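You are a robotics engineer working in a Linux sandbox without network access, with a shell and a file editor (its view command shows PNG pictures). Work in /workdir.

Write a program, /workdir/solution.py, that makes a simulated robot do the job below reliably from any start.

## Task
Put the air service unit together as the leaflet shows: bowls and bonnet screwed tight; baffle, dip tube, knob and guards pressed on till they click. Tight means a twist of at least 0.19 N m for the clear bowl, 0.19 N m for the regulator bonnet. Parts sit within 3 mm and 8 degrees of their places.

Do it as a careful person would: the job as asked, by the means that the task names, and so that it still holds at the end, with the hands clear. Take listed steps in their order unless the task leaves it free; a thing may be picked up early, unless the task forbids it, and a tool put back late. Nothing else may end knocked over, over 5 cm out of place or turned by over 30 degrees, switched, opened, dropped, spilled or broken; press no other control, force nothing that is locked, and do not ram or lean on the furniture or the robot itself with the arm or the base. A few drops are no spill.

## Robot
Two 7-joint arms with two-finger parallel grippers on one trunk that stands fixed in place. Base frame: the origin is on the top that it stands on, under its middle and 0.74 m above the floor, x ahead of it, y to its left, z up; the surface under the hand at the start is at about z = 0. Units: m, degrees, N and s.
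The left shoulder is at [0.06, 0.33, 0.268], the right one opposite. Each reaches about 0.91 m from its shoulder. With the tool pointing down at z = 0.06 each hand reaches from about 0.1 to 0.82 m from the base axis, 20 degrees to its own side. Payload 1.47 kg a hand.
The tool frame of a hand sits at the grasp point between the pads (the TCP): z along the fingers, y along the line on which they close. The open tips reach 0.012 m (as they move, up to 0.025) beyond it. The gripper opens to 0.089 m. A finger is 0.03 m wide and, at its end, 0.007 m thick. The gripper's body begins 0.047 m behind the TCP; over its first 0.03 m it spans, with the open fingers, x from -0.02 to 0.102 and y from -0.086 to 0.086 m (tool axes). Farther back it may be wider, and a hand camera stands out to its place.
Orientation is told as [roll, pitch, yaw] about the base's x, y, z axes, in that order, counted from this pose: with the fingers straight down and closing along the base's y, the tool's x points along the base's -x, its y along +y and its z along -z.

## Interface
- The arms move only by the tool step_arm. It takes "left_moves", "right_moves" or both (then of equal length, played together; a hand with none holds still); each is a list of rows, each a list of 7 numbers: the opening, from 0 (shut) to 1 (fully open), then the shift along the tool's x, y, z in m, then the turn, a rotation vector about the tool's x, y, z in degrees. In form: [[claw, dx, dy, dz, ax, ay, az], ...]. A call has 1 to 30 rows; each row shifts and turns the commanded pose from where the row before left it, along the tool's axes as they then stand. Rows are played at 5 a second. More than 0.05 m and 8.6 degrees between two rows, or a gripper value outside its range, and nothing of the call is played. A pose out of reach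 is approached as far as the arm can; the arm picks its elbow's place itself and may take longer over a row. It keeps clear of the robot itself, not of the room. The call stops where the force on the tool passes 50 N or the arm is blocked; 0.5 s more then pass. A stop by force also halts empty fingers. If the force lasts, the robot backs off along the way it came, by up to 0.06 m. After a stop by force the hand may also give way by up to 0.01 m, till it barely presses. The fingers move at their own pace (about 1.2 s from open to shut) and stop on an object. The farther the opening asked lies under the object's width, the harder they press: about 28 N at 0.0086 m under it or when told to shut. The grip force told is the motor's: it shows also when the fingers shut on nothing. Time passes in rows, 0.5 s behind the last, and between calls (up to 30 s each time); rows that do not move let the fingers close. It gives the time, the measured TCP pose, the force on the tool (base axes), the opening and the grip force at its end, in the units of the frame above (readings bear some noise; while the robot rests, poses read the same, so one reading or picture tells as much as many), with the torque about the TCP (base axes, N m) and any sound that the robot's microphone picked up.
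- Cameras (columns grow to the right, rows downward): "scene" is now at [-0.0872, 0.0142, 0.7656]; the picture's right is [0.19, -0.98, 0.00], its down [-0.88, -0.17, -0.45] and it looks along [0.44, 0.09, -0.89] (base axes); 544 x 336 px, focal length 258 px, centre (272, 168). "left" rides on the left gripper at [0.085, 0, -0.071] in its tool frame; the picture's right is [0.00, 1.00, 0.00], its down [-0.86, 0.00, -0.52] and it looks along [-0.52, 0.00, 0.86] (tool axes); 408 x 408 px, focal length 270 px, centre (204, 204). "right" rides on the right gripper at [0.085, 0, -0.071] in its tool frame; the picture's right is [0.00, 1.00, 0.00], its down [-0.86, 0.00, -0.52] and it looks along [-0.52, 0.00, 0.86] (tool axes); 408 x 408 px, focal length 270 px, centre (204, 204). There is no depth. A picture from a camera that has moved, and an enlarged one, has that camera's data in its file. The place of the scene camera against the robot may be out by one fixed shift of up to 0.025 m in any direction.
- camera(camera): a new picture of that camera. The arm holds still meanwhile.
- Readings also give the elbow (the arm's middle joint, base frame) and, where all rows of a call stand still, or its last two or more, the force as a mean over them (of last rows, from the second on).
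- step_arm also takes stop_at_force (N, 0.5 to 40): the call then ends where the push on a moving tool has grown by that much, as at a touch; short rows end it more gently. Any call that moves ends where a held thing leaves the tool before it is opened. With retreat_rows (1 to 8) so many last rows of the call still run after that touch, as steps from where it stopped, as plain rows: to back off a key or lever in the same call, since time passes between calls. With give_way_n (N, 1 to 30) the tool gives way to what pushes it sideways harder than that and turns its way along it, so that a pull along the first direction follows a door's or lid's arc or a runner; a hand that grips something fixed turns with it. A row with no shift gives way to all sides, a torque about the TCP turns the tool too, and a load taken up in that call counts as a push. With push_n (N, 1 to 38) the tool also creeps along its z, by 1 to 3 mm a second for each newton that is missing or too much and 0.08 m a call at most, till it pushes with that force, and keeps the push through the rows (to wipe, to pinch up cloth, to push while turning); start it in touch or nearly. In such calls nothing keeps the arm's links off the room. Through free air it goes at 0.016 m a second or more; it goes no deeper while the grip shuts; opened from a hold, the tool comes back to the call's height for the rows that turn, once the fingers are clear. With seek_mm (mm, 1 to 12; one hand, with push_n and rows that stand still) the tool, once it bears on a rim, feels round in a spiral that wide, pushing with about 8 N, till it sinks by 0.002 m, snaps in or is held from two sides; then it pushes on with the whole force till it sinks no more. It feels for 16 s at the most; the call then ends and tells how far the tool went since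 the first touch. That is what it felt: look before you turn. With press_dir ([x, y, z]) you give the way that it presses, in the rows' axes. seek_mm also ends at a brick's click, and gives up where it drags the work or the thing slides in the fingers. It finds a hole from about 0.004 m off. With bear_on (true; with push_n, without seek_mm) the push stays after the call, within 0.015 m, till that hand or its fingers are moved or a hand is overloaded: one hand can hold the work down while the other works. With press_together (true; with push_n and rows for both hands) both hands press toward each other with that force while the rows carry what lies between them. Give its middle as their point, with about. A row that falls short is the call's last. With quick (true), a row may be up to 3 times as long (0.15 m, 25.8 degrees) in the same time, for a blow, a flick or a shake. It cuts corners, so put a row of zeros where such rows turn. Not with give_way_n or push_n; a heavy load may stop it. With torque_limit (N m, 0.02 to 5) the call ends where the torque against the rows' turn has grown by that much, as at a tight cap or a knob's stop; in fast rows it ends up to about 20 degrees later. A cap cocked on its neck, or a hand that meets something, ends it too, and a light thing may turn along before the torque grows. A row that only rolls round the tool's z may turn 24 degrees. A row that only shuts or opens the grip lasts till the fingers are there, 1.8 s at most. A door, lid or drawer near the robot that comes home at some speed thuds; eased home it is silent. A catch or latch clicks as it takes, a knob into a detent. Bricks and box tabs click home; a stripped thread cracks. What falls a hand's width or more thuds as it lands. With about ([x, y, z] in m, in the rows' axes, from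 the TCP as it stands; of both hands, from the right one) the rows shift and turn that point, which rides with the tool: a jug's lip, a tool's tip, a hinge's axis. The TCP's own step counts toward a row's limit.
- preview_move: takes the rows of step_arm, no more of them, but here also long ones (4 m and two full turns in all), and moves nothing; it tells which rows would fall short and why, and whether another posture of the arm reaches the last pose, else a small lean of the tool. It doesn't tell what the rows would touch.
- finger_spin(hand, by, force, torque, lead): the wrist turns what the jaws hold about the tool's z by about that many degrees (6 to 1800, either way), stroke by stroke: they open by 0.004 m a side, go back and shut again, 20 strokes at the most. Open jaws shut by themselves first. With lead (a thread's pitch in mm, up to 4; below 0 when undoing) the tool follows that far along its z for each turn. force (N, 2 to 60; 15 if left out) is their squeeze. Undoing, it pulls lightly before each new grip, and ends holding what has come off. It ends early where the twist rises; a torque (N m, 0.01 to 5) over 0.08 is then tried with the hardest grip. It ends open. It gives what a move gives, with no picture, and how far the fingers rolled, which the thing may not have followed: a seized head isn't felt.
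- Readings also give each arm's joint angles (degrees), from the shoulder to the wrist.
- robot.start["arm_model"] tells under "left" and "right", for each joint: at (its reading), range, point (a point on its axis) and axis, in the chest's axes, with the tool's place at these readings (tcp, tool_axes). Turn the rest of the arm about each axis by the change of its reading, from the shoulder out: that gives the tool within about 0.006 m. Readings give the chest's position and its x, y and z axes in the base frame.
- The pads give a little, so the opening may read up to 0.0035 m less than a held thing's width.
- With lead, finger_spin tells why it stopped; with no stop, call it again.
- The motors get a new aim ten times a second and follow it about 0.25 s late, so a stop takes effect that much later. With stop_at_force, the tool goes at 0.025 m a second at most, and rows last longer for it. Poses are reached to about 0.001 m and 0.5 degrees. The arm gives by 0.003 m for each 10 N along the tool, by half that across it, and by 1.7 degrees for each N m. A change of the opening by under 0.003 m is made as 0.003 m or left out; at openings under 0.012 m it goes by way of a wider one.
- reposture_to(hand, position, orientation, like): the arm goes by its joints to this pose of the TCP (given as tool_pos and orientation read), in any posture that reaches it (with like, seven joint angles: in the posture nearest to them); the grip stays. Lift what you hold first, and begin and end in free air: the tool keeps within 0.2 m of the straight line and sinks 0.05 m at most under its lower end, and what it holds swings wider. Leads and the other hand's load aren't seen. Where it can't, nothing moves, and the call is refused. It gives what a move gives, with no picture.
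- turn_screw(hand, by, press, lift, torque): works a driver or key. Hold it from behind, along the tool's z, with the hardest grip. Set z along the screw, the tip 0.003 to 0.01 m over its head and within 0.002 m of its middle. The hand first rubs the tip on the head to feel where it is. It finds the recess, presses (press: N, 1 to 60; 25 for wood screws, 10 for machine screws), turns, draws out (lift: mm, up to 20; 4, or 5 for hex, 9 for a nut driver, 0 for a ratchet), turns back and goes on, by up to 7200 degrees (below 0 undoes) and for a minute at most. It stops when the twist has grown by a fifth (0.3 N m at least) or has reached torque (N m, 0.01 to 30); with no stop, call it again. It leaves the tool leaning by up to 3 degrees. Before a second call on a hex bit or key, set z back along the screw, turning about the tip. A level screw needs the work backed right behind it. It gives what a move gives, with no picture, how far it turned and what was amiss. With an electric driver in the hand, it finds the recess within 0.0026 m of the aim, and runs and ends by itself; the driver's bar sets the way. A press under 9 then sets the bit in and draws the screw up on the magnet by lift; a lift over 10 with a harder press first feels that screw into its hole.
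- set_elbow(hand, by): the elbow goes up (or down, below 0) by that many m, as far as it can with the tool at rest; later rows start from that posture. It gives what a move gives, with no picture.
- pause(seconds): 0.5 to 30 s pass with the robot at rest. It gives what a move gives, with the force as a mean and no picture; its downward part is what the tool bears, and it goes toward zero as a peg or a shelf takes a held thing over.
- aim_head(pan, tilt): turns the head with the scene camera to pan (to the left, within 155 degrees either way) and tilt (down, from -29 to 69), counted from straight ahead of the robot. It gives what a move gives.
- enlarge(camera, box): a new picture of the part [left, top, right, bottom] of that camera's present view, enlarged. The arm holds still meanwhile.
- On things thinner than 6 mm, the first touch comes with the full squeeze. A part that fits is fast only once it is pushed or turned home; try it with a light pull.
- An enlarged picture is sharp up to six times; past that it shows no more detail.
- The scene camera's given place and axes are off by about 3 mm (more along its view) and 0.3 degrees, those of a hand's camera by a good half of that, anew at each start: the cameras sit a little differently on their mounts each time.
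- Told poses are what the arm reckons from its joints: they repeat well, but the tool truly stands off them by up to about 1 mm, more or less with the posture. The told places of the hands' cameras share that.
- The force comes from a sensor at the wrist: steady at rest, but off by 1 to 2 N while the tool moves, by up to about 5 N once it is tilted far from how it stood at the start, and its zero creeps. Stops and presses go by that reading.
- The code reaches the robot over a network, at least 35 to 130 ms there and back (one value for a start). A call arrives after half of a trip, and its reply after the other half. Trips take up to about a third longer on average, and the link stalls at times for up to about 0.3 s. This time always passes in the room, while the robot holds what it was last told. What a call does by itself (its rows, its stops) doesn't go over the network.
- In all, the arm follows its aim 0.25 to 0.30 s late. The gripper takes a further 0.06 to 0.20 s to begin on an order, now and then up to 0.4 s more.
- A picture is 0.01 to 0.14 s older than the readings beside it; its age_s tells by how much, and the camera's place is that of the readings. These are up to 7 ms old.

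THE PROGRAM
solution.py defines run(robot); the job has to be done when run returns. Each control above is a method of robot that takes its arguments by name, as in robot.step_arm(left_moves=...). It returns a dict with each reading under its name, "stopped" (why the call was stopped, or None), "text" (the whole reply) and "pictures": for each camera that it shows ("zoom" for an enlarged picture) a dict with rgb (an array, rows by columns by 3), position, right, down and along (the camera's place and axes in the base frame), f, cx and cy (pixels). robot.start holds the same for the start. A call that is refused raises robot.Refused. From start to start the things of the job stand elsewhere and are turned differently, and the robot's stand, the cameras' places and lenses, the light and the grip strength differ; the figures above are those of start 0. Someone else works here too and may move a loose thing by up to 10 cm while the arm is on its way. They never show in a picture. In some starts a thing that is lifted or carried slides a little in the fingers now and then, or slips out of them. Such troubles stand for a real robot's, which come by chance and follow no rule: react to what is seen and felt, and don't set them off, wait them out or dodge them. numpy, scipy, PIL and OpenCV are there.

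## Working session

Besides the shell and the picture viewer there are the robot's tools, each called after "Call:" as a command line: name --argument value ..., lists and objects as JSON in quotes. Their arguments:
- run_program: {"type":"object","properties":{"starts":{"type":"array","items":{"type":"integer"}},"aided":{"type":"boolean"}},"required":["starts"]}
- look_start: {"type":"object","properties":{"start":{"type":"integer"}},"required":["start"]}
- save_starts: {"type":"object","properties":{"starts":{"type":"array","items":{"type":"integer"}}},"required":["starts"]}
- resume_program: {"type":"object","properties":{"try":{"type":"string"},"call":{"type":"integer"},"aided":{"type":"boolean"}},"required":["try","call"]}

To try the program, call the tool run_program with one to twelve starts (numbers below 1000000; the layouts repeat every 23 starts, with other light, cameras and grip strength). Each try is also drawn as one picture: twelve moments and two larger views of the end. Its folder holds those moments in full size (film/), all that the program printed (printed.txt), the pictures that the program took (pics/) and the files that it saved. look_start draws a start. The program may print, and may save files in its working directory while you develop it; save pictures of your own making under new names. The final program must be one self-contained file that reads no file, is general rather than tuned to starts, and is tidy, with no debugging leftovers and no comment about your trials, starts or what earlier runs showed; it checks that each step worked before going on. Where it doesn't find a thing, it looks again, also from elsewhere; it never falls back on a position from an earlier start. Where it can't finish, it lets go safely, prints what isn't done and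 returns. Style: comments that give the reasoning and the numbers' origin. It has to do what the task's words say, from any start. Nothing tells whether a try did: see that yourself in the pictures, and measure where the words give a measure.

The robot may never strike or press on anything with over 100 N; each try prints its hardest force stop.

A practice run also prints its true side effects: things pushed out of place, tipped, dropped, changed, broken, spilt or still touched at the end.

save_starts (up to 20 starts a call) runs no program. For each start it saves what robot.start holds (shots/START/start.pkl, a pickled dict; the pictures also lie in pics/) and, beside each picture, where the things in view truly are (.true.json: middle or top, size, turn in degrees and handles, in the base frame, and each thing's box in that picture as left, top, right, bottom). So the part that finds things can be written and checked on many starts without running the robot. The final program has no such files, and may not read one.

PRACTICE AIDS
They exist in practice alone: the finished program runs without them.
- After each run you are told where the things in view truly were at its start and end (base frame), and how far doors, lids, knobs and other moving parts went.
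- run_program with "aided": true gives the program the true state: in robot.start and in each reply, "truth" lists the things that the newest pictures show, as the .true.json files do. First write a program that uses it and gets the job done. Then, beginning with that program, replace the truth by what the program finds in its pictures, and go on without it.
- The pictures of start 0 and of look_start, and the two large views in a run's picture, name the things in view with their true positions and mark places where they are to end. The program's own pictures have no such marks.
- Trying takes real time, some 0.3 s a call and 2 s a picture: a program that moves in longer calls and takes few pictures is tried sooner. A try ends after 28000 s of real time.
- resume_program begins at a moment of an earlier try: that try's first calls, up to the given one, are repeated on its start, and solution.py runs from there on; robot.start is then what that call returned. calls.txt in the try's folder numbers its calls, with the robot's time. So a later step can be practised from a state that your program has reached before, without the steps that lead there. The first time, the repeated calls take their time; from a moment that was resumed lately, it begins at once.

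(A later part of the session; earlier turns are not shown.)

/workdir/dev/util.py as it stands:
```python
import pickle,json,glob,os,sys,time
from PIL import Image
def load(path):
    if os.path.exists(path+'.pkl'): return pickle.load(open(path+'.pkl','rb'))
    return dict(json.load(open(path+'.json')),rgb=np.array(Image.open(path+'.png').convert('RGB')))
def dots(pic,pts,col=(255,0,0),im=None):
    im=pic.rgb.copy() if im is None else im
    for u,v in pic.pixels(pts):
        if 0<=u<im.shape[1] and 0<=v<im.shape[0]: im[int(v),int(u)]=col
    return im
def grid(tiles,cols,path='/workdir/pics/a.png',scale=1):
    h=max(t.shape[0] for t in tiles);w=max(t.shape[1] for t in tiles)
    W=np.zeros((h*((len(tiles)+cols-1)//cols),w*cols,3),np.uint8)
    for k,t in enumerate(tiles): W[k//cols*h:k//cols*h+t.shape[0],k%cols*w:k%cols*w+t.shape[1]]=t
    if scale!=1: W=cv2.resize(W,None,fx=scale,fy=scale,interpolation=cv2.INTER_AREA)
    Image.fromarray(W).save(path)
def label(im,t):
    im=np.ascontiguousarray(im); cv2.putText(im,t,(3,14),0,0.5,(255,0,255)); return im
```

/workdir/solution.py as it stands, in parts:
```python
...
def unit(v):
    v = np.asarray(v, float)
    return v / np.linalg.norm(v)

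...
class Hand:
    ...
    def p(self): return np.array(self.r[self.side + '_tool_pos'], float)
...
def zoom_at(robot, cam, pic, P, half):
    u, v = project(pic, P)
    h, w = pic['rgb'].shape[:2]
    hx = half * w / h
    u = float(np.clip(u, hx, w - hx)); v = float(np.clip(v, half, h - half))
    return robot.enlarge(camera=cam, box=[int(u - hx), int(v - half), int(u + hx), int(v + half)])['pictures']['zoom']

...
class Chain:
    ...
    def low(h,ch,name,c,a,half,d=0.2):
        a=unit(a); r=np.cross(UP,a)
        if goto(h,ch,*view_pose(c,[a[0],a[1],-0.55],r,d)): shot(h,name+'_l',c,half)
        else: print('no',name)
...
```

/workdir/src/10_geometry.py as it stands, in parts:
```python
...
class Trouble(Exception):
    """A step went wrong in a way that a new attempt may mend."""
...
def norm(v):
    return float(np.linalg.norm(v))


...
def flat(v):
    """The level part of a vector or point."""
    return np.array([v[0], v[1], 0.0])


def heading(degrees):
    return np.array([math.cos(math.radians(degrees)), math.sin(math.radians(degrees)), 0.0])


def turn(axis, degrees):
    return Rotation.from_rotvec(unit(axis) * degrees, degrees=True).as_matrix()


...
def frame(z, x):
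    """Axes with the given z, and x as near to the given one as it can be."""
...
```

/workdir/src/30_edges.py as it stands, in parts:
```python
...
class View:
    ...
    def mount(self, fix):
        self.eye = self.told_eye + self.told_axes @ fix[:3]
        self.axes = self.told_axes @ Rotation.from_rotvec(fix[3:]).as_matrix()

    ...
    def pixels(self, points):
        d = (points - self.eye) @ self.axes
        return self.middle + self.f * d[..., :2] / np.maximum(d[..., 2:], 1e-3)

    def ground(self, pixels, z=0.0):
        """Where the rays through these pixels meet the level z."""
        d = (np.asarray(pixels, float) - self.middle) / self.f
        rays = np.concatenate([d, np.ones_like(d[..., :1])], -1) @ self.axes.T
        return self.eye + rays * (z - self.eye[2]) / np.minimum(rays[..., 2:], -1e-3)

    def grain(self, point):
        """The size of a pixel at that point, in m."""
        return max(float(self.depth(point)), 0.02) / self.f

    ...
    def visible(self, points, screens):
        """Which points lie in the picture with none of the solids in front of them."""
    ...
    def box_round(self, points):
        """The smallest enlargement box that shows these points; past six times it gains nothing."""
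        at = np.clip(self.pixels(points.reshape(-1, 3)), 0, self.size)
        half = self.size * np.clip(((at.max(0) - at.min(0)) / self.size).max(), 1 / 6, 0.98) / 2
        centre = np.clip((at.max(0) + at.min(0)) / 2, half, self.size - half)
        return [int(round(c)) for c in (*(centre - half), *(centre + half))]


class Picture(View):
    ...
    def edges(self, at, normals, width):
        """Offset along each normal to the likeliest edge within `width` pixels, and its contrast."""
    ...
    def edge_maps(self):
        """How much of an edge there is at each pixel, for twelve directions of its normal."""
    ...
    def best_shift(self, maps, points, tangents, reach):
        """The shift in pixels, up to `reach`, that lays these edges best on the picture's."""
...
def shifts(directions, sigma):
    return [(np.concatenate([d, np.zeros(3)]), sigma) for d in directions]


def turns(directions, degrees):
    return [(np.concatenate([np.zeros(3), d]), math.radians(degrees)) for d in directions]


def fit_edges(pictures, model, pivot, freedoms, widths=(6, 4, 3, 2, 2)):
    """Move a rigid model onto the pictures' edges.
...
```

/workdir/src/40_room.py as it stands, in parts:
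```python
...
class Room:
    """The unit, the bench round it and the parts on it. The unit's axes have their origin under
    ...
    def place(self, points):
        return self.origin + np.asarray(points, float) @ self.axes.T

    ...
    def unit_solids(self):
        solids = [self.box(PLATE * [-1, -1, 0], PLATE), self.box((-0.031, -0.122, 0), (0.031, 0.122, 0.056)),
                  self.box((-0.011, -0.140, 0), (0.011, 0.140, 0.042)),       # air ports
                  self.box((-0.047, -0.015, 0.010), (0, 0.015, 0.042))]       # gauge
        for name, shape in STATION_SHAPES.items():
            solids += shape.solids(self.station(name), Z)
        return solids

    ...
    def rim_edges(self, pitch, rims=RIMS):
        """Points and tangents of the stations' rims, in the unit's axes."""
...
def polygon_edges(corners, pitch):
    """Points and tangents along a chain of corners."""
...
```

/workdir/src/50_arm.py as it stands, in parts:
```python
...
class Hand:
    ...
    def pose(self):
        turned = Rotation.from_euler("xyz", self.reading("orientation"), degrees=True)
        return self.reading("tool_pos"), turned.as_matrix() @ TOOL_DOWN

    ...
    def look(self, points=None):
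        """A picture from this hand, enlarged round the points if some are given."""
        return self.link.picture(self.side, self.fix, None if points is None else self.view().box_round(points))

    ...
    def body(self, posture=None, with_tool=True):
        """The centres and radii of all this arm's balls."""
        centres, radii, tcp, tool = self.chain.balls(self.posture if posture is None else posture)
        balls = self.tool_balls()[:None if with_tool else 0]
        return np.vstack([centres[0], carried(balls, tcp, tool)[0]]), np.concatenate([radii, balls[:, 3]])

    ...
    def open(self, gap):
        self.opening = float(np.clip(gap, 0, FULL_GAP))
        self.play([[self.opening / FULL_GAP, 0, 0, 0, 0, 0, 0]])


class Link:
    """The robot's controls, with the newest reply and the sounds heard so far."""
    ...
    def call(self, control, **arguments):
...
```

```bash
cd /workdir; cat > src/60_setup.py <<'EOF'
# ---------------------------------------------------------------- finding the unit

def top_view(picture, z, low, high, pitch):
    """The picture laid flat on the level z: rows run along x, columns along y."""
    xs, ys = np.arange(low[0], high[0], pitch), np.arange(low[1], high[1], pitch)
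    points = np.stack(np.broadcast_arrays(xs[:, None], ys, z), -1)
    return picture.colours(picture.pixels(points)), points


def guess_unit(picture):
    """Match the unit's top (three pale blocks with bright bosses, dark joints between them)
    against the picture. Returns the match's quality, the unit's origin and its axes."""
    pitch = 0.002
    colours, points = top_view(picture, 0.056, (0.05, -0.6), (0.75, 0.6), pitch)
    grey = np.log(colours.mean(2) + 20)
    best = (-1,)
    for yaw in range(-32, 33, 4):
        offsets = np.stack(np.broadcast_arrays(np.arange(-45, 46)[:, None], np.arange(-70, 71), 0), -1) * pitch
        x, y, _ = np.abs(offsets @ turn(Z, yaw)).transpose(2, 0, 1)
        pattern = np.where((y > 0.034) & (y < 0.055), -1.5, 0.0)
        pattern[np.hypot(x, np.minimum(y, np.abs(y - 0.0885))) < 0.015] = 0.3
        mask = ((x < 0.024) & (y < 0.118)).astype(np.float32)
        match = cv2.matchTemplate(grey, pattern.astype(np.float32), cv2.TM_CCOEFF_NORMED, mask=mask)
        match[~np.isfinite(match) | (match > 1)] = 0
        row, column = np.unravel_index(match.argmax(), match.shape)
        best = max(best, (match[row, column], flat(points[row + 45, column + 70]), turn(Z, yaw)), key=lambda b: b[0])
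    return best


def unit_edges(room, picture, pitch, rims=RIMS):
    """The visible edges of the unit's rims and plate, in its own axes."""
    corners = PLATE * [[1, 1, 1], [1, -1, 1], [-1, -1, 1], [-1, 1, 1], [1, 1, 1]]
    points, tangents = room.rim_edges(pitch, rims)
    seen = picture.visible(room.place(points) + MM * Z, [])
    rim = points[seen], tangents[seen]
    points, tangents = polygon_edges(corners, 2 * pitch)
    seen = picture.visible(room.place(points), room.unit_solids()[1:])
    return rim, (points[seen], tangents[seen])


def fit_unit(room, picture, reach):
    """Where the picture puts the unit, starting from the room's idea: origin, axes, share of edges."""
    top = room.place([0, 0, 0.066])
    rim, plate = unit_edges(room, picture, 3 * picture.grain(top))
    points, tangents = (np.vstack(pair) for pair in zip(rim, plate))
    maps, tries = picture.edge_maps(), []
    for yaw in (-3, -1.5, 0, 1.5, 3):
        axes = turn(Z, yaw) @ room.axes
        shift, merit = picture.best_shift(maps, room.origin + points @ axes.T, tangents @ axes.T,
                                          int(reach / picture.grain(top)))
        tries.append((merit, picture.ground(picture.pixels(top) + shift, top[2]) - top + room.origin, axes))
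    _, origin, axes = max(tries, key=lambda t: t[0])

    def model(_, shift, rotation):
        return origin + shift + points @ (rotation @ axes).T, tangents @ (rotation @ axes).T

    freedoms = shifts([X, Y], 0.005) + shifts([unit(top - picture.eye)], 0.01) + turns([Z], 2)
    shift, rotation, share = fit_edges([picture], model, origin, freedoms, widths=(8, 6, 4, 3, 2, 2))
    return origin + shift, rotation @ axes, share


def adjust_camera(room, pictures):
    """Find together a hand camera's mounting error and the unit's place, from pictures taken round
    the unit. The prior is the told accuracy: about 2 mm and 0.2 degrees."""
    sigma = np.array([0.002] * 3 + [math.radians(0.2)] * 3 + [0.03, 0.03, 0.001, 0.05])
    origin, axes = room.origin, room.axes

    def apply(state):
        state = state * sigma
        room.origin, room.axes = origin + state[6:9], turn(Z, math.degrees(state[9])) @ axes
        for picture in pictures:
            picture.mount(state[:6])

    def misses(state):
        apply(state)
        gaps = [((picture.pixels(room.place(points)) - at) * normals).sum(1) for picture, points, at, normals in pairs]
        return np.concatenate([0.3 * np.tanh(np.concatenate(gaps) / 1.5), state * 0.1])

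    state, starts = np.zeros(10), [fit_unit(room, picture, 0.012) for picture in pictures]
    for width in (3, 3, 2):
        pairs, hits = [], []
        for picture, (own_origin, own_axes, _) in zip(pictures, starts):
            (points, tangents), _ = unit_edges(room, picture, 3 * picture.grain(room.place([0, 0, 0.066])))
            at, normals = picture.normals(own_origin + points @ own_axes.T, tangents @ own_axes.T)
            offset, contrast = picture.edges(at, normals, width)
            hit = (contrast > 3) & (np.abs(offset) < 1.5)
            pairs.append((picture, points[hit], (at + offset[:, None] * normals)[hit], normals[hit]))
            hits.append(hit.mean())
        state = least_squares(misses, state).x
        apply(state)
        starts = [(room.origin, room.axes, 0)] * len(pictures)
    return state[:6] * sigma[:6], min(hits)


class Bench:
    """The robot at its bench: finds the unit, sets the cameras right and parks the hands."""

    def __init__(self, robot):
        self.link = Link(robot)
        self.hands = left, right = Hand(self.link, "left"), Hand(self.link, "right")
        left.other, right.other = right, left
        self.room, self.head_shift = None, np.zeros(3)
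        self.head = Picture(robot.start["pictures"]["scene"])

    def head_look(self, points=None, box=None):
        box = box if points is None else self.head.box_round(points)
        picture = self.link.picture("scene", np.concatenate([self.head_shift @ self.head.told_axes, np.zeros(3)]), box)
        if box is None:
            picture.mount(np.concatenate([self.head_shift @ picture.told_axes, np.zeros(3)]))
            self.head = picture
        return picture

    def unit_outline(self):
        return self.room.place([(x, y, z) for x in (-0.06, 0.06) for y in (-0.175, 0.175) for z in (0, 0.08)])

    def find_unit(self):
        for pan, tilt in ((None, None), (0, 60), (25, 55), (-25, 55)):
            if pan is not None:
                self.link.call("aim_head", pan=pan, tilt=tilt)
                self.head_look()
            quality, origin, axes = guess_unit(self.head)
            self.room = Room(origin, axes)
            origin, axes, share = fit_unit(self.room, self.head_look(self.unit_outline()), 0.02)
            log("unit", quality, origin, axes[0], share)
            if quality > 0.5 and share > 0.45:
                # The table is at z = 0, so a height found here is the head camera's own error.
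                self.room.origin, self.room.axes = flat(origin), axes
                for hand in self.hands:
                    hand.room = self.room
                return
        raise Trouble("the unit is not to be seen")

    def park(self, hand):
        """Hold the hand high at its own end of the bench, looking down on it."""
        side = -hand.chain.mirror
        y = np.clip(self.room.origin[1] + side * 0.36, -0.5, 0.5)
        spots = [(x, y - side * inward, 0.40) for inward in (0, 0.05, 0.1) for x in (0.36, 0.44)]
        if min(norm(hand.pose[0] - spot) for spot in spots) > 0.01:
            hand.go(np.array(spots), [frame(-Z, X)] * len(spots), costs=0.15 * np.arange(len(spots)))

    def calibrate(self, hand):
        """Look at the unit from four sides, turning about the regulator, and from two heights."""
        self.park(hand.other)
        for _ in range(2):
            pictures = []
            for yaw, height in ((135, 0.25), (45, 0.19), (-45, 0.25), (-135, 0.19), (0, 0.19)):
                above = self.room.place([0, 0, height])
                hand.go([above], [frame(-Z, self.room.axes @ heading(yaw * hand.chain.mirror))], swings=(0, -25, 25))
                pictures.append(hand.look(self.room.place([(0, y, 0.07) for y in (-0.125, 0.125)])))
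                if len(pictures) == 1:
                    origin, self.room.axes, _ = fit_unit(self.room, pictures[0], 0.035)
                    self.room.origin = flat(origin)
            hand.fix, share = adjust_camera(self.room, pictures)
            log("calibrate", hand.side, hand.fix[:3] * 1000, np.degrees(hand.fix[3:]), self.room.origin * 1000, self.room.axes[0], share)
            if share > 0.4:
                hand.unit = self.room.origin, self.room.axes
                return
        raise Trouble(f"the {hand.side} camera can't make out the unit")

    def calibrate_head(self):
        """The head camera may be out by a fixed shift: see where it puts the unit."""
        origin, _, share = fit_unit(self.room, self.head_look(self.unit_outline()), 0.035)
        if share > 0.4:
            self.head_shift = self.head_shift + self.room.origin - origin
        log("head", self.head_shift * 1000, share)
        self.head_look()


EOF
cat > dev/log.py <<'EOF'
import pickle, time
def _fmt(a):
    if isinstance(a, (np.ndarray, list, tuple)):
        try: return str(np.round(np.array(a, float), 4 if np.abs(np.array(a, float)).max() < 1.01 else 2).tolist())
        except Exception: return str(a)
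    if isinstance(a, (float, np.floating)): return '%.4f' % a
    return str(a)
_CALLS = [0]
def log(*a):
    print('#%d' % _CALLS[0], ' '.join(_fmt(x) for x in a), flush=True)
_call = Link.call
def _counted(self, control, **k):
    _CALLS[0] += 1
    try: r = _call(self, control, **k)
    except Trouble as t:
        log('REFUSED', t, k); raise
    ex = [l for l in r['text'].split('\n') if not l.startswith(('left_', 'right_', 'chest', 'head', 'clock', 'left joints allow', 'right joints allow')) and 'cx and cy' not in l]
    if control not in ('camera', 'enlarge') and (ex or r['stopped']):
        s = k.get('hand') or ('left' if 'left_moves' in k else 'right')
        log('   ~', control, r['clock'], r[s + '_tool_pos'], 'F', r[s + '_force'], 'gap', r[s + '_finger_gap'], (r['stopped'] or '')[:110], [e[:260] for e in ex if e != r['stopped']])
    return r
Link.call = _counted
EOF
cat > dev/e5.py <<'EOF'
def run(robot):
    t=time.time()
    b=Bench(robot); b.find_unit()
    L,R=b.hands
    first,second=(L,R) if b.room.origin[1]>0 else (R,L)
    b.calibrate(first); b.calibrate(second); b.park(second)
    b.link.call('aim_head',pan=math.degrees(math.atan2(b.room.origin[1],0.6)),tilt=63)
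    b.head_look(); b.calibrate_head()
    out=[]
    at=np.clip(b.head.pixels(b.room.place([(x,y,0) for x in (-0.40,0.33) for y in (-0.58,0.58)])),0,b.head.size)
    lo,hi=at.min(0),at.max(0); size=b.head.size/2.6
    n=np.ceil((hi-lo-size)/(size*0.8)).astype(int)+1
    for u in np.linspace(lo[0],hi[0]-size[0],n[0]):
        for v in np.linspace(lo[1],hi[1]-size[1],n[1]):
            out.append(('head',b.head_look(box=[int(u),int(v),int(u+size[0]),int(v+size[1])]),b.link.reply.get('truth')))
    for h in b.hands:
        out.append((h.side,h.look(),b.link.reply.get('truth')))
    st=dict(origin=b.room.origin,axes=b.room.axes,bodies=[h.body() for h in b.hands],pics=[(n,dict(position=p.eye,right=p.axes[:,0],down=p.axes[:,1],along=p.axes[:,2],f=p.f,cx=p.middle[0],cy=p.middle[1],rgb=p.rgb),tr) for n,p,tr in out])
    pickle.dump(st,open('survey.pkl','wb'))
    log('time',time.time()-t,b.link.reply['clock'])
EOF
cat > build.sh <<'EOF'
#!/bin/bash
cd /workdir; cat src/*.py "$@" > solution.py; python3 -m py_compile solution.py && wc -l solution.py
EOF
chmod +x build.sh; cat > /tmp/t3.py <<'EOF'
import glob
for f in sorted(glob.glob('src/[1-6]*.py'))+['dev/util.py']: exec(open(f).read())
for s in range(20):
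    st=pickle.load(open(f'shots/{s}/start.pkl','rb')); t=time.time()
    q,o,a=guess_unit(Picture(st['pictures']['scene'])); print(s,round(float(q),2),o.round(3),round(math.degrees(math.atan2(a[1,0],a[0,0]))),round(time.time()-t,2),end=' | ')
EOF
python3 /tmp/t3.py; ./build.sh dev/log.py dev/e5.py
```

```text
0 0.84 [0.348 0.128 0.   ] 0 0.26 | 1 0.85 [ 0.342 -0.08   0.   ] 0 0.24 | 2 0.82 [ 0.334 -0.018  0.   ] 0 0.24 | 3 0.85 [0.362 0.042 0.   ] 0 0.23 | 4 0.86 [0.332 0.032 0.   ] 0 0.24 | 5 0.82 [ 0.304 -0.01   0.   ] 0 0.23 | 6 0.86 [ 0.3   -0.098  0.   ] 0 0.22 | 7 0.83 [0.322 0.056 0.   ] 0 0.23 | 8 0.87 [0.338 0.06  0.   ] 0 0.23 | 9 0.83 [0.302 0.    0.   ] 0 0.23 | 10 0.86 [0.338 0.026 0.   ] 0 0.23 | 11 0.85 [0.3   0.096 0.   ] 0 0.23 | 12 0.85 [0.326 0.102 0.   ] 0 0.22 | 13 0.83 [0.326 0.138 0.   ] 0 0.23 | 14 0.83 [ 0.292 -0.132  0.   ] 0 0.24 | 15 0.87 [0.334 0.042 0.   ] 0 0.23 | 16 0.84 [0.274 0.096 0.   ] 0 0.22 | 17 0.84 [0.34 0.05 0.  ] 0 0.22 | 18 0.83 [0.27  0.086 0.   ] 0 0.23 | 19 0.86 [0.358 0.044 0.   ] 0 0.23 | 999 solution.py
```

Call:
run_program --starts '[0,14]' --aided true

```text
start 0: the program ran to its end; ended at 43 s after 39 calls; force stops 0; side effects: none; picture: runs/008_start0/film.png
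truly, at the start (base frame, m): swirl ring middle [0.286, 0.38, 0.005], turned 99.0 degrees; poppet spring middle [0.278, 0.201, 0.008], turned -73.0 degrees; regulator diaphragm middle [0.434, -0.113, 0.01], turned 49.0 degrees; main spring middle [0.255, -0.09, 0.018], turned 69.0 degrees; spring button middle [0.274, 0.043, 0.006], turned -44.0 degrees; filter baffle middle [0.364, 0.392, 0.009], turned 163.0 degrees; clear bowl middle [0.235, 0.109, 0.022], turned -171.0 degrees; bowl guard middle [0.394, 0.494, 0.026], turned -119.0 degrees; clear bowl middle [0.101, 0.158, 0.022], turned 54.0 degrees; bowl guard middle [0.237, 0.297, 0.026], turned -9.0 degrees; regulator bonnet middle [0.582, -0.138, 0.021], turned -88.0 degrees; regulator knob middle [0.094, -0.085, 0.011], turned -171.0 degrees; dip tube middle [0.462, 0.136, 0.009], turned 97.0 degrees; leaflet middle [0.61, 0.165, 0.133], turned -90.0 degrees
truly, at the end (base frame, m): swirl ring middle [0.286, 0.38, 0.005], turned 99.0 degrees; filter element middle [0.205, 0.468, 0.017], turned 115.0 degrees; poppet spring middle [0.278, 0.201, 0.008], turned -73.0 degrees; brass poppet middle [0.34, -0.265, 0.009], turned -104.0 degrees; regulator diaphragm middle [0.434, -0.113, 0.01], turned 49.0 degrees; main spring middle [0.255, -0.09, 0.018], turned 69.0 degrees; spring button middle [0.274, 0.043, 0.006], turned -44.0 degrees; filter baffle middle [0.364, 0.392, 0.009], turned 163.0 degrees; clear bowl middle [0.235, 0.109, 0.022], turned -171.0 degrees; bowl guard middle [0.394, 0.494, 0.026], turned -119.0 degrees; clear bowl middle [0.101, 0.158, 0.022], turned 54.0 degrees; bowl guard middle [0.237, 0.297, 0.026], turned -9.0 degrees; regulator bonnet middle [0.582, -0.138, 0.021], turned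 -88.0 degrees; regulator knob middle [0.094, -0.085, 0.011], turned -171.0 degrees; dip tube middle [0.462, 0.136, 0.009], turned 97.0 degrees
#1 unit 0.8392 [0.3596, 0.1286, -0.0049] [1.0, -0.0027, 0.0] 0.9897
#12 calibrate left [0.2525, -0.4588, -0.2744] [-0.1209, 0.0419, -0.2589] [347.69, 139.39, 0.85] [1.0, -0.0055, 0.0] 0.9217
#23 calibrate right [-1.77, -0.44, 1.34] [-0.0513, 0.1244, -0.0658] [349.85, 140.12, -0.1] [1.0, -0.0041, 0.0] 0.8889
#27 head [-9.75, 11.48, 4.9] 0.9931
#39 time 38.3750 41.8000

start 14: the program ran to its end; ended at 49 s after 41 calls; force stops 0; side effects: none; picture: runs/008_start14/film.png
truly, at the start (base frame, m): swirl ring middle [0.08, 0.202, 0.005], turned -178.0 degrees; filter element middle [0.264, 0.384, 0.017], turned 124.0 degrees; poppet spring middle [0.089, -0.546, 0.008], turned 18.0 degrees; brass poppet middle [0.423, -0.174, 0.009], turned 177.0 degrees; regulator diaphragm middle [0.233, -0.324, 0.01], turned -15.0 degrees; main spring middle [0.317, -0.338, 0.018], turned -2.0 degrees; spring button middle [0.316, -0.415, 0.006], turned -161.0 degrees; filter baffle middle [0.265, 0.091, 0.009], turned -6.0 degrees; clear bowl middle [0.149, -0.159, 0.022], turned -22.0 degrees; bowl guard middle [0.392, -0.009, 0.026], turned -83.0 degrees; clear bowl middle [0.145, -0.047, 0.022], turned 122.0 degrees; bowl guard middle [0.435, 0.237, 0.026], turned 172.0 degrees; regulator bonnet middle [0.32, -0.561, 0.021], turned 157.0 degrees; regulator knob middle [-0.005, -0.198, 0.011], turned -67.0 degrees; dip tube middle [0.414, -0.114, 0.009], turned 63.0 degrees; stroke adjuster middle [0.318, -0.795, 0.036], turned -90.0 degrees
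truly, at the end (base frame, m): swirl ring middle [0.08, 0.202, 0.005], turned -178.0 degrees; filter element middle [0.264, 0.384, 0.017], turned 124.0 degrees; poppet spring middle [0.089, -0.546, 0.008], turned 18.0 degrees; brass poppet middle [0.423, -0.174, 0.009], turned 177.0 degrees; regulator diaphragm middle [0.233, -0.324, 0.01], turned -15.0 degrees; main spring middle [0.317, -0.338, 0.018], turned -2.0 degrees; spring button middle [0.316, -0.415, 0.006], turned -161.0 degrees; filter baffle middle [0.265, 0.091, 0.009], turned -6.0 degrees; clear bowl middle [0.149, -0.159, 0.022], turned -22.0 degrees; bowl guard middle [0.392, -0.009, 0.026], turned -83.0 degrees; clear bowl middle [0.145, -0.047, 0.022], turned 122.0 degrees; bowl guard middle [0.435, 0.237, 0.026], turned 172.0 degrees; regulator bonnet middle [0.32, -0.561, 0.021], turned 157.0 degrees; regulator knob middle [-0.005, -0.198, 0.011], turned -67.0 degrees; dip tube middle [0.414, -0.114, 0.009], turned 63.0 degrees
#1 unit 0.8333 [0.305, -0.1335, -0.0099] [1.0, 0.0014, 0.0] 0.9862
#14 calibrate right [-0.37, -0.94, 1.09] [-0.2343, -0.1477, 0.056] [299.23, -111.22, -0.12] [1.0, 0.0054, 0.0] 0.9301
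#25 calibrate left [-0.57, -0.35, 3.92] [-0.086, 0.3426, -0.174] [296.65, -111.42, 1.16] [1.0, -0.008, 0.0] 0.9291
#29 head [-8.82, 22.19, 10.79] 1.0000
#41 time 45.8764 48.3000
```

```bash
cd /workdir && ls && wc -l src/*.py dev/*.py && cat build.sh
```

```text
__pycache__
build.sh
dev
pics
runs
shots
solution.py
src
start0
  104 src/10_geometry.py
   79 src/20_parts.py
  173 src/30_edges.py
   84 src/40_room.py
  349 src/50_arm.py
  168 src/60_setup.py
   75 dev/base.py
   38 dev/e1.py
   39 dev/e2.py
   29 dev/e3.py
   30 dev/e4.py
   20 dev/e5.py
   65 dev/kin0.py
   22 dev/log.py
   13 dev/mont.py
   18 dev/ortho.py
   41 dev/ov.py
   27 dev/rect.py
   28 dev/tri.py
   18 dev/util.py
 1420 total
#!/bin/bash
cd /workdir; cat src/*.py "$@" > solution.py; python3 -m py_compile solution.py && wc -l solution.py
```

```bash
cd /workdir && cat src/10_geometry.py src/20_parts.py src/30_edges.py
```

```text
import math
from dataclasses import dataclass

import cv2
import numpy as np
from scipy.optimize import least_squares
from scipy.sparse.csgraph import dijkstra
from scipy.spatial.transform import Rotation

MM = 0.001
X, Y, Z = np.eye(3)
TOOL_DOWN = np.diag([-1.0, 1.0, -1.0])   # the pose that the robot calls [0, 0, 0]


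class Trouble(Exception):
    """A step went wrong in a way that a new attempt may mend."""


# ---------------------------------------------------------------- geometry

def norm(v):
    return float(np.linalg.norm(v))


def unit(v):
    return np.asarray(v, float) / norm(v)


def flat(v):
    """The level part of a vector or point."""
    return np.array([v[0], v[1], 0.0])


def heading(degrees):
    return np.array([math.cos(math.radians(degrees)), math.sin(math.radians(degrees)), 0.0])


def turn(axis, degrees):
    return Rotation.from_rotvec(unit(axis) * degrees, degrees=True).as_matrix()


def angle(a, b):
    return math.degrees(math.atan2(norm(np.cross(a, b)), float(np.dot(a, b))))


def swing(a, b):
    """The shortest rotation that takes direction a to direction b."""
    axis = np.cross(a, b)
    return np.eye(3) if norm(axis) < 1e-9 else turn(axis, angle(a, b))


def frame(z, x):
    """Axes with the given z, and x as near to the given one as it can be."""
    z = unit(z)
    if norm(np.cross(z, x)) < 1e-9:
        x = np.roll(z, 1) * [1, -1, 1]
    x = unit(x - np.dot(x, z) * z)
    return np.stack([x, np.cross(z, x), z], 1)


def spaced(a, b, count):
    return np.linspace(np.asarray(a, float), np.asarray(b, float), count)


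class Box:
    def __init__(self, low, high, origin=np.zeros(3), axes=np.eye(3)):
        low, high = np.array(low, float), np.array(high, float)
        self.centre, self.axes, self.half = origin + axes @ (low + high) / 2, axes, (high - low) / 2
        self.reach = norm(self.half)

    def distance(self, points):
        d = np.abs((points - self.centre) @ self.axes) - self.half
        return np.linalg.norm(np.maximum(d, 0), axis=-1) + np.minimum(d.max(-1), 0)


class Rod:
    """A solid cylinder between two points."""

    def __init__(self, a, b, radius):
        a, b = np.array(a, float), np.array(b, float)
        self.centre, self.axis, self.radius, self.half = (a + b) / 2, unit(b - a), radius, norm(b - a) / 2
        self.reach = math.hypot(radius, self.half)

    def distance(self, points):
        d = points - self.centre
        along = d @ self.axis
        out = np.sqrt(np.maximum((d * d).sum(-1) - along * along, 0)) - self.radius
        over = np.abs(along) - self.half
        return np.hypot(np.maximum(out, 0), np.maximum(over, 0)) + np.minimum(np.maximum(out, over), 0)


def distance_to(solids, points, within=0.08):
    """Distance of each point from the nearest solid, exact up to `within`."""
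    cloud = points.reshape(-1, 3)
    low, high = cloud.min(0), cloud.max(0)
    best = np.full(len(cloud), within)
    for solid in solids:
        reach = solid.reach + within
        if norm(solid.centre - np.clip(solid.centre, low, high)) < reach:
            near = ((cloud - solid.centre) ** 2).sum(1) < reach ** 2
            best[near] = np.minimum(best[near], solid.distance(cloud[near]))
    return best.reshape(points.shape[:-1])


# ---------------------------------------------------------------- the parts

class Shape:
    """A turned part, given by its outer profile: (radius, height) in mm from the foot up."""

    def __init__(self, *profile):
        points = np.array([(0, profile[0][1]), *profile, (0, profile[-1][1])], float) * MM
        self.r, self.h = points.T
        self.height, self.radius = self.h[-1], self.r.max()

    def radius_at(self, h):
        return np.interp(h, self.h + np.arange(len(self.h)) * 1e-9, self.r, left=0, right=0)

    def widest(self, low, high):
        return float(self.radius_at(np.linspace(low, high, 40)).max())

    def solids(self, base, axis):
        steps = [i for i in range(len(self.h) - 1) if self.h[i + 1] - self.h[i] > 1.4 * MM]
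        tops = [self.h[i] for i in steps[1:]] + [self.height]
        feet = [self.h[0]] + tops[:-1]
        return [Rod(base + foot * axis, base + top * axis, max(self.r[i], self.r[i + 1]))
                for i, foot, top in zip(steps, feet, tops)]

    def surface(self, base, axis, around=16):
        """Points on the profile's corners, all the way round."""
        a = np.linspace(0, 2 * np.pi, around, endpoint=False)
        ring = np.stack([np.cos(a), np.sin(a), 0 * a], 1) @ frame(axis, X).T
        return base + self.h[1:-1, None, None] * axis + self.r[1:-1, None, None] * ring

    def outline(self, base, axis, eye, pitch):
        """Points about `pitch` apart on the silhouette seen from `eye`, and their tangents."""
        axes = frame(axis, eye - base)
        ex, _, ez = (eye - base) @ axes
        r, h = self.r, self.h
        length = np.hypot(np.diff(r), np.diff(h))
        tr, th = np.diff(r) / length, np.diff(h) / length
        found = []
        for i in range(len(length)):
            # A cone's flank shows as the two lines along which the view grazes it.
            cos = (r[i] + tr[i] * (ez - h[i]) / th[i]) / max(ex, 1e-9) if th[i] > 0 else 2
            if abs(cos) < 1:
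                s = np.arange(pitch / 2, length[i], pitch)
                for sin in (math.sqrt(1 - cos * cos), -math.sqrt(1 - cos * cos)):
                    tangent = np.array([tr[i] * cos, tr[i] * sin, th[i]])
                    points = [r[i] * cos, r[i] * sin, h[i]] + s[:, None] * tangent
                    found.append(np.hstack([points, np.tile(tangent, (len(s), 1))]))
            # An outer corner shows where one of its faces is turned to the eye and one away.
            if i > 0 and tr[i - 1] * th[i] - th[i - 1] * tr[i] > 0:
                a = np.linspace(0, 2 * np.pi, max(12, int(2 * np.pi * r[i] / pitch)), endpoint=False)
                facing = [th[k] * (ex * np.cos(a) - r[i]) - tr[k] * (ez - h[i]) > 0 for k in (i - 1, i)]
                a = a[facing[0] != facing[1]]
                found.append(np.stack([r[i] * np.cos(a), r[i] * np.sin(a), h[i] + 0 * a,
                                       -np.sin(a), np.cos(a), 0 * a], 1))
        found = np.vstack(found)
        rays = [ex, 0, ez] - found[:, :3]
        rays /= np.linalg.norm(rays, axis=1, keepdims=True)
        steps = np.linspace(0, 1, 48)[1:] ** 1.5 * math.hypot(2 * self.radius, self.height)
        way = found[:, None, :3] + steps[:, None] * rays[:, None]
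        hidden = (np.hypot(way[..., 0], way[..., 1]) < self.radius_at(way[..., 2]) - 0.1 * MM).any(1)
        return base + found[~hidden, :3] @ axes.T, found[~hidden, 3:] @ axes.T


SHAPES = dict(
    ring=Shape((16.3, 0), (17, 0.7), (17, 9.3), (16.3, 10)),
    element=Shape((12.4, 0), (13, 0.6), (13, 33.4), (12.4, 34)),
    baffle=Shape((16, 0), (16, 3), (9, 3), (9, 16), (8, 17)),
    dip=Shape((9.5, 0), (10, 0.5), (10, 13.5), (9.5, 14), (4, 14), (4, 48), (6.4, 48), (7, 48.6), (7, 58.8), (5.8, 60)),
    pspring=Shape((6.8, 0), (7.3, 0.7), (7.3, 14.3), (6.8, 15)),
    poppet=Shape((6.8, 0), (7.3, 0.5), (7.3, 9.5), (6.8, 10), (3, 10), (3, 17), (2, 18)),
    diaphragm=Shape((20, 0), (20, 2.5), (14, 2.5), (14, 4.6), (13.6, 5), (7, 5), (7, 17.3), (5.3, 19)),
    mspring=Shape((9.5, 0), (10.4, 1.2), (10.4, 34.8), (9.5, 36)),
    button=Shape((12.5, 0), (13, 0.5), (13, 10), (12, 11)),
    bonnet=Shape((24.3, 0), (25, 0.7), (25, 18), (17.5, 26), (17.5, 63.3), (16.8, 64), (6, 64), (6, 74.5), (4.5, 76)),
    knob=Shape((18.3, 0), (19, 0.7), (19, 20.5), (17.5, 22)),
    bowl=Shape((22, 0), (22, 82), (20.5, 86), (15, 89), (6, 89.5), (6, 93.5), (3, 93.5), (3, 99)),
    guard=Shape((25.2, 0), (25.6, 0.4), (25.6, 63.6), (25.2, 64)),
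)


# ---------------------------------------------------------------- pictures and edges

class View:
    """A camera's place and lens; `fix` is its mounting error (shift, turn) in its own axes."""

    def __init__(self, eye, axes, f, middle, size, fix):
        self.told_eye, self.told_axes, self.f = np.array(eye, float), np.array(axes, float), f
        self.middle, self.size = np.array(middle, float), np.array(size)
        self.mount(fix)

    def mount(self, fix):
        self.eye = self.told_eye + self.told_axes @ fix[:3]
        self.axes = self.told_axes @ Rotation.from_rotvec(fix[3:]).as_matrix()

    def depth(self, points):
        return (points - self.eye) @ self.axes[:, 2]

    def pixels(self, points):
        d = (points - self.eye) @ self.axes
        return self.middle + self.f * d[..., :2] / np.maximum(d[..., 2:], 1e-3)

    def ground(self, pixels, z=0.0):
        """Where the rays through these pixels meet the level z."""
        d = (np.asarray(pixels, float) - self.middle) / self.f
        rays = np.concatenate([d, np.ones_like(d[..., :1])], -1) @ self.axes.T
        return self.eye + rays * (z - self.eye[2]) / np.minimum(rays[..., 2:], -1e-3)

    def grain(self, point):
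        """The size of a pixel at that point, in m."""
        return max(float(self.depth(point)), 0.02) / self.f

    def inside(self, pixels, border=0):
        return ((pixels > border) & (pixels < self.size - border)).all(-1)

    def normals(self, points, tangents):
        at = self.pixels(points)
        along = self.pixels(points + 1e-4 * tangents) - at
        along /= np.linalg.norm(along, axis=1, keepdims=True) + 1e-12
        return at, along[:, ::-1] * [1, -1]

    def visible(self, points, screens):
        """Which points lie in the picture with none of the solids in front of them."""
        seen = self.inside(self.pixels(points), 4) & (self.depth(points) > 0.02)
        if screens and len(points):
            rays = self.eye - points
            rays /= np.linalg.norm(rays, axis=1, keepdims=True)
            way = points[:, None] + rays[:, None] * np.linspace(0.04, 0.37, 44)[:, None] ** 2
            seen &= distance_to(screens, way, 0.002).min(1) > 0
        return seen

    def box_round(self, points):
        """The smallest enlargement box that shows these points; past six times it gains nothing."""
        at = np.clip(self.pixels(points.reshape(-1, 3)), 0, self.size)
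        half = self.size * np.clip(((at.max(0) - at.min(0)) / self.size).max(), 1 / 6, 0.98) / 2
        centre = np.clip((at.max(0) + at.min(0)) / 2, half, self.size - half)
        return [int(round(c)) for c in (*(centre - half), *(centre + half))]


class Picture(View):
    def __init__(self, told, fix=np.zeros(6)):
        super().__init__(told["position"], np.array([told["right"], told["down"], told["along"]]).T,
                         told["f"], (told["cx"], told["cy"]), told["rgb"].shape[1::-1], fix)
        self.rgb = told["rgb"]
        self.smooth = cv2.GaussianBlur(self.rgb.astype(np.float32), (0, 0), 0.8)

    def colours(self, pixels):
        at = np.asarray(pixels - 0.5, np.float32).reshape(len(pixels), -1, 2)
        found = cv2.remap(self.smooth, at, None, cv2.INTER_LINEAR, borderMode=cv2.BORDER_REPLICATE)
        return found.reshape(*pixels.shape[:-1], 3)

    def edges(self, at, normals, width):
        """Offset along each normal to the likeliest edge within `width` pixels, and its contrast."""
        t = np.arange(-width - 1, width + 1.01, 0.5)
        line = at[:, None] + t[:, None] * normals[:, None]
        sideways = (normals[:, ::-1] * [1, -1])[:, None]
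        seen = sum(self.colours(line + k * sideways) for k in (-1.5, 0, 1.5)) / 3
        slope = np.linalg.norm(seen[:, 2:] - seen[:, :-2], axis=2)
        t = t[2:-2]
        left, mid, right = slope[:, :-2], slope[:, 1:-1], slope[:, 2:]
        # Past some contrast an edge is simply there, and the nearer one wins over a brighter one.
        merit = (mid >= left) * (mid > right) * mid / (mid + 6) * np.exp(-(t / width) ** 2)
        best = (np.arange(len(at)), merit.argmax(1))
        bend = np.minimum(left[best] - 2 * mid[best] + right[best], -1e-6)
        offset = t[best[1]] + np.clip(0.25 * (left[best] - right[best]) / bend, -0.25, 0.25)
        return offset, mid[best] * (merit[best] > 0)

    def edge_maps(self):
        """How much of an edge there is at each pixel, for twelve directions of its normal."""
        gx, gy = (cv2.Sobel(self.smooth, cv2.CV_32F, *d, scale=1 / 8) for d in ((1, 0), (0, 1)))
        xx, xy, yy = (gx * gx).sum(2), (gx * gy).sum(2), (gy * gy).sum(2)
        across = [np.sqrt(np.maximum(xx * math.cos(a) ** 2 + xy * math.sin(2 * a) + yy * math.sin(a) ** 2, 0))
                  for a in np.arange(12) * np.pi / 12]
        maps = [np.maximum(across[k] - across[k - 6], 0) for k in range(12)]
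        return [cv2.GaussianBlur(cv2.dilate(m / (m + 4), np.ones((3, 3))), (0, 0), 1.2) for m in maps]

    def best_shift(self, maps, points, tangents, reach):
        """The shift in pixels, up to `reach`, that lays these edges best on the picture's."""
        at, normals = self.normals(points, tangents)
        keep = self.inside(at, 2)
        slots = np.round(np.arctan2(normals[:, 1], normals[:, 0]) * 12 / np.pi).astype(int) % 12
        padded = [np.pad(m, reach, constant_values=0.1) for m in maps]
        votes = np.zeros((2 * reach + 1,) * 2, np.float32)
        for (u, v), k in zip(at[keep].astype(int), slots[keep]):
            votes += padded[k][v:v + 2 * reach + 1, u:u + 2 * reach + 1]
        v, u = np.unravel_index(votes.argmax(), votes.shape)
        return np.array([u - reach, v - reach]), votes[v, u] / max(len(at), 1)


def shifts(directions, sigma):
    return [(np.concatenate([d, np.zeros(3)]), sigma) for d in directions]


def turns(directions, degrees):
    return [(np.concatenate([np.zeros(3), d]), math.radians(degrees)) for d in directions]


def fit_edges(pictures, model, pivot, freedoms, widths=(6, 4, 3, 2, 2)):
    """Move a rigid model onto the pictures' edges.

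    model(picture, shift, rotation) gives its visible edge points and tangents after it was
    turned about `pivot` and shifted; `freedoms` are the motions allowed, each with how far it is
    likely to go. Returns the shift, the rotation and the share of the edges that were found.
    """
    twists = np.array([twist * sigma for twist, sigma in freedoms])
    amount, share = np.zeros(len(twists)), 0.0
    for width in widths:
        motion = amount @ twists
        normal, pull, hits = np.eye(len(twists)), -amount, []
        for picture in pictures:
            points, tangents = model(picture, motion[:3], Rotation.from_rotvec(motion[3:]).as_matrix())
            if len(points) < 8:
                continue
            at, normals = picture.normals(points, tangents)
            offset, contrast = picture.edges(at, normals, width)
            arms = points - pivot - motion[:3]
            slopes = np.stack([((picture.pixels(points + 1e-3 * (t[:3] + np.cross(t[3:], arms))) - at)
                                * normals).sum(1) / 1e-3 for t in twists], 1)
            weight = contrast / (contrast + 6) / (1 + (2.5 * offset / width) ** 2) ** 2
            normal += slopes.T @ (weight[:, None] * slopes)
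            pull = pull + slopes.T @ (weight * offset)
            hits.append((contrast > 3) & (np.abs(offset) < 1.5))
        amount = amount + np.linalg.solve(normal, pull)
        share = float(np.concatenate(hits).mean()) if hits else 0.0
    motion = amount @ twists
    return motion[:3], Rotation.from_rotvec(motion[3:]).as_matrix(), share


def fit_shape(pictures, shape, base, axis, freedoms, screens=(), **how):
    """The pose near (base, axis) at which a turned shape fits the pictures, and how well."""
    pivot = base + axis * shape.height / 2

    def model(picture, shift, rotation):
        points, tangents = shape.outline(pivot + shift + rotation @ (base - pivot), rotation @ axis,
                                         picture.eye, 3 * picture.grain(pivot))
        seen = picture.visible(points, screens)
        return points[seen], tangents[seen]

    shift, rotation, share = fit_edges(pictures, model, pivot, freedoms, **how)
    return pivot + shift + rotation @ (base - pivot), rotation @ axis, share


def search_shape(picture, shape, base, axis, reach, yaws=(0,)):
    """Slide (and turn) a shape over the level it rests on to where its outline fits best."""
    pivot, maps, tries = base + axis * shape.height / 2, picture.edge_maps(), []
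    for yaw in yaws:
        turned = turn(Z, yaw) @ axis
        edges = shape.outline(pivot - turned * shape.height / 2, turned, picture.eye, 4 * picture.grain(pivot))
        shift, merit = picture.best_shift(maps, *edges, int(reach / picture.grain(pivot)))
        tries.append((merit, picture.ground(picture.pixels(pivot) + shift, pivot[2]), turned))
    _, pivot, axis = max(tries, key=lambda t: t[0])
    return pivot - axis * shape.height / 2, axis
```

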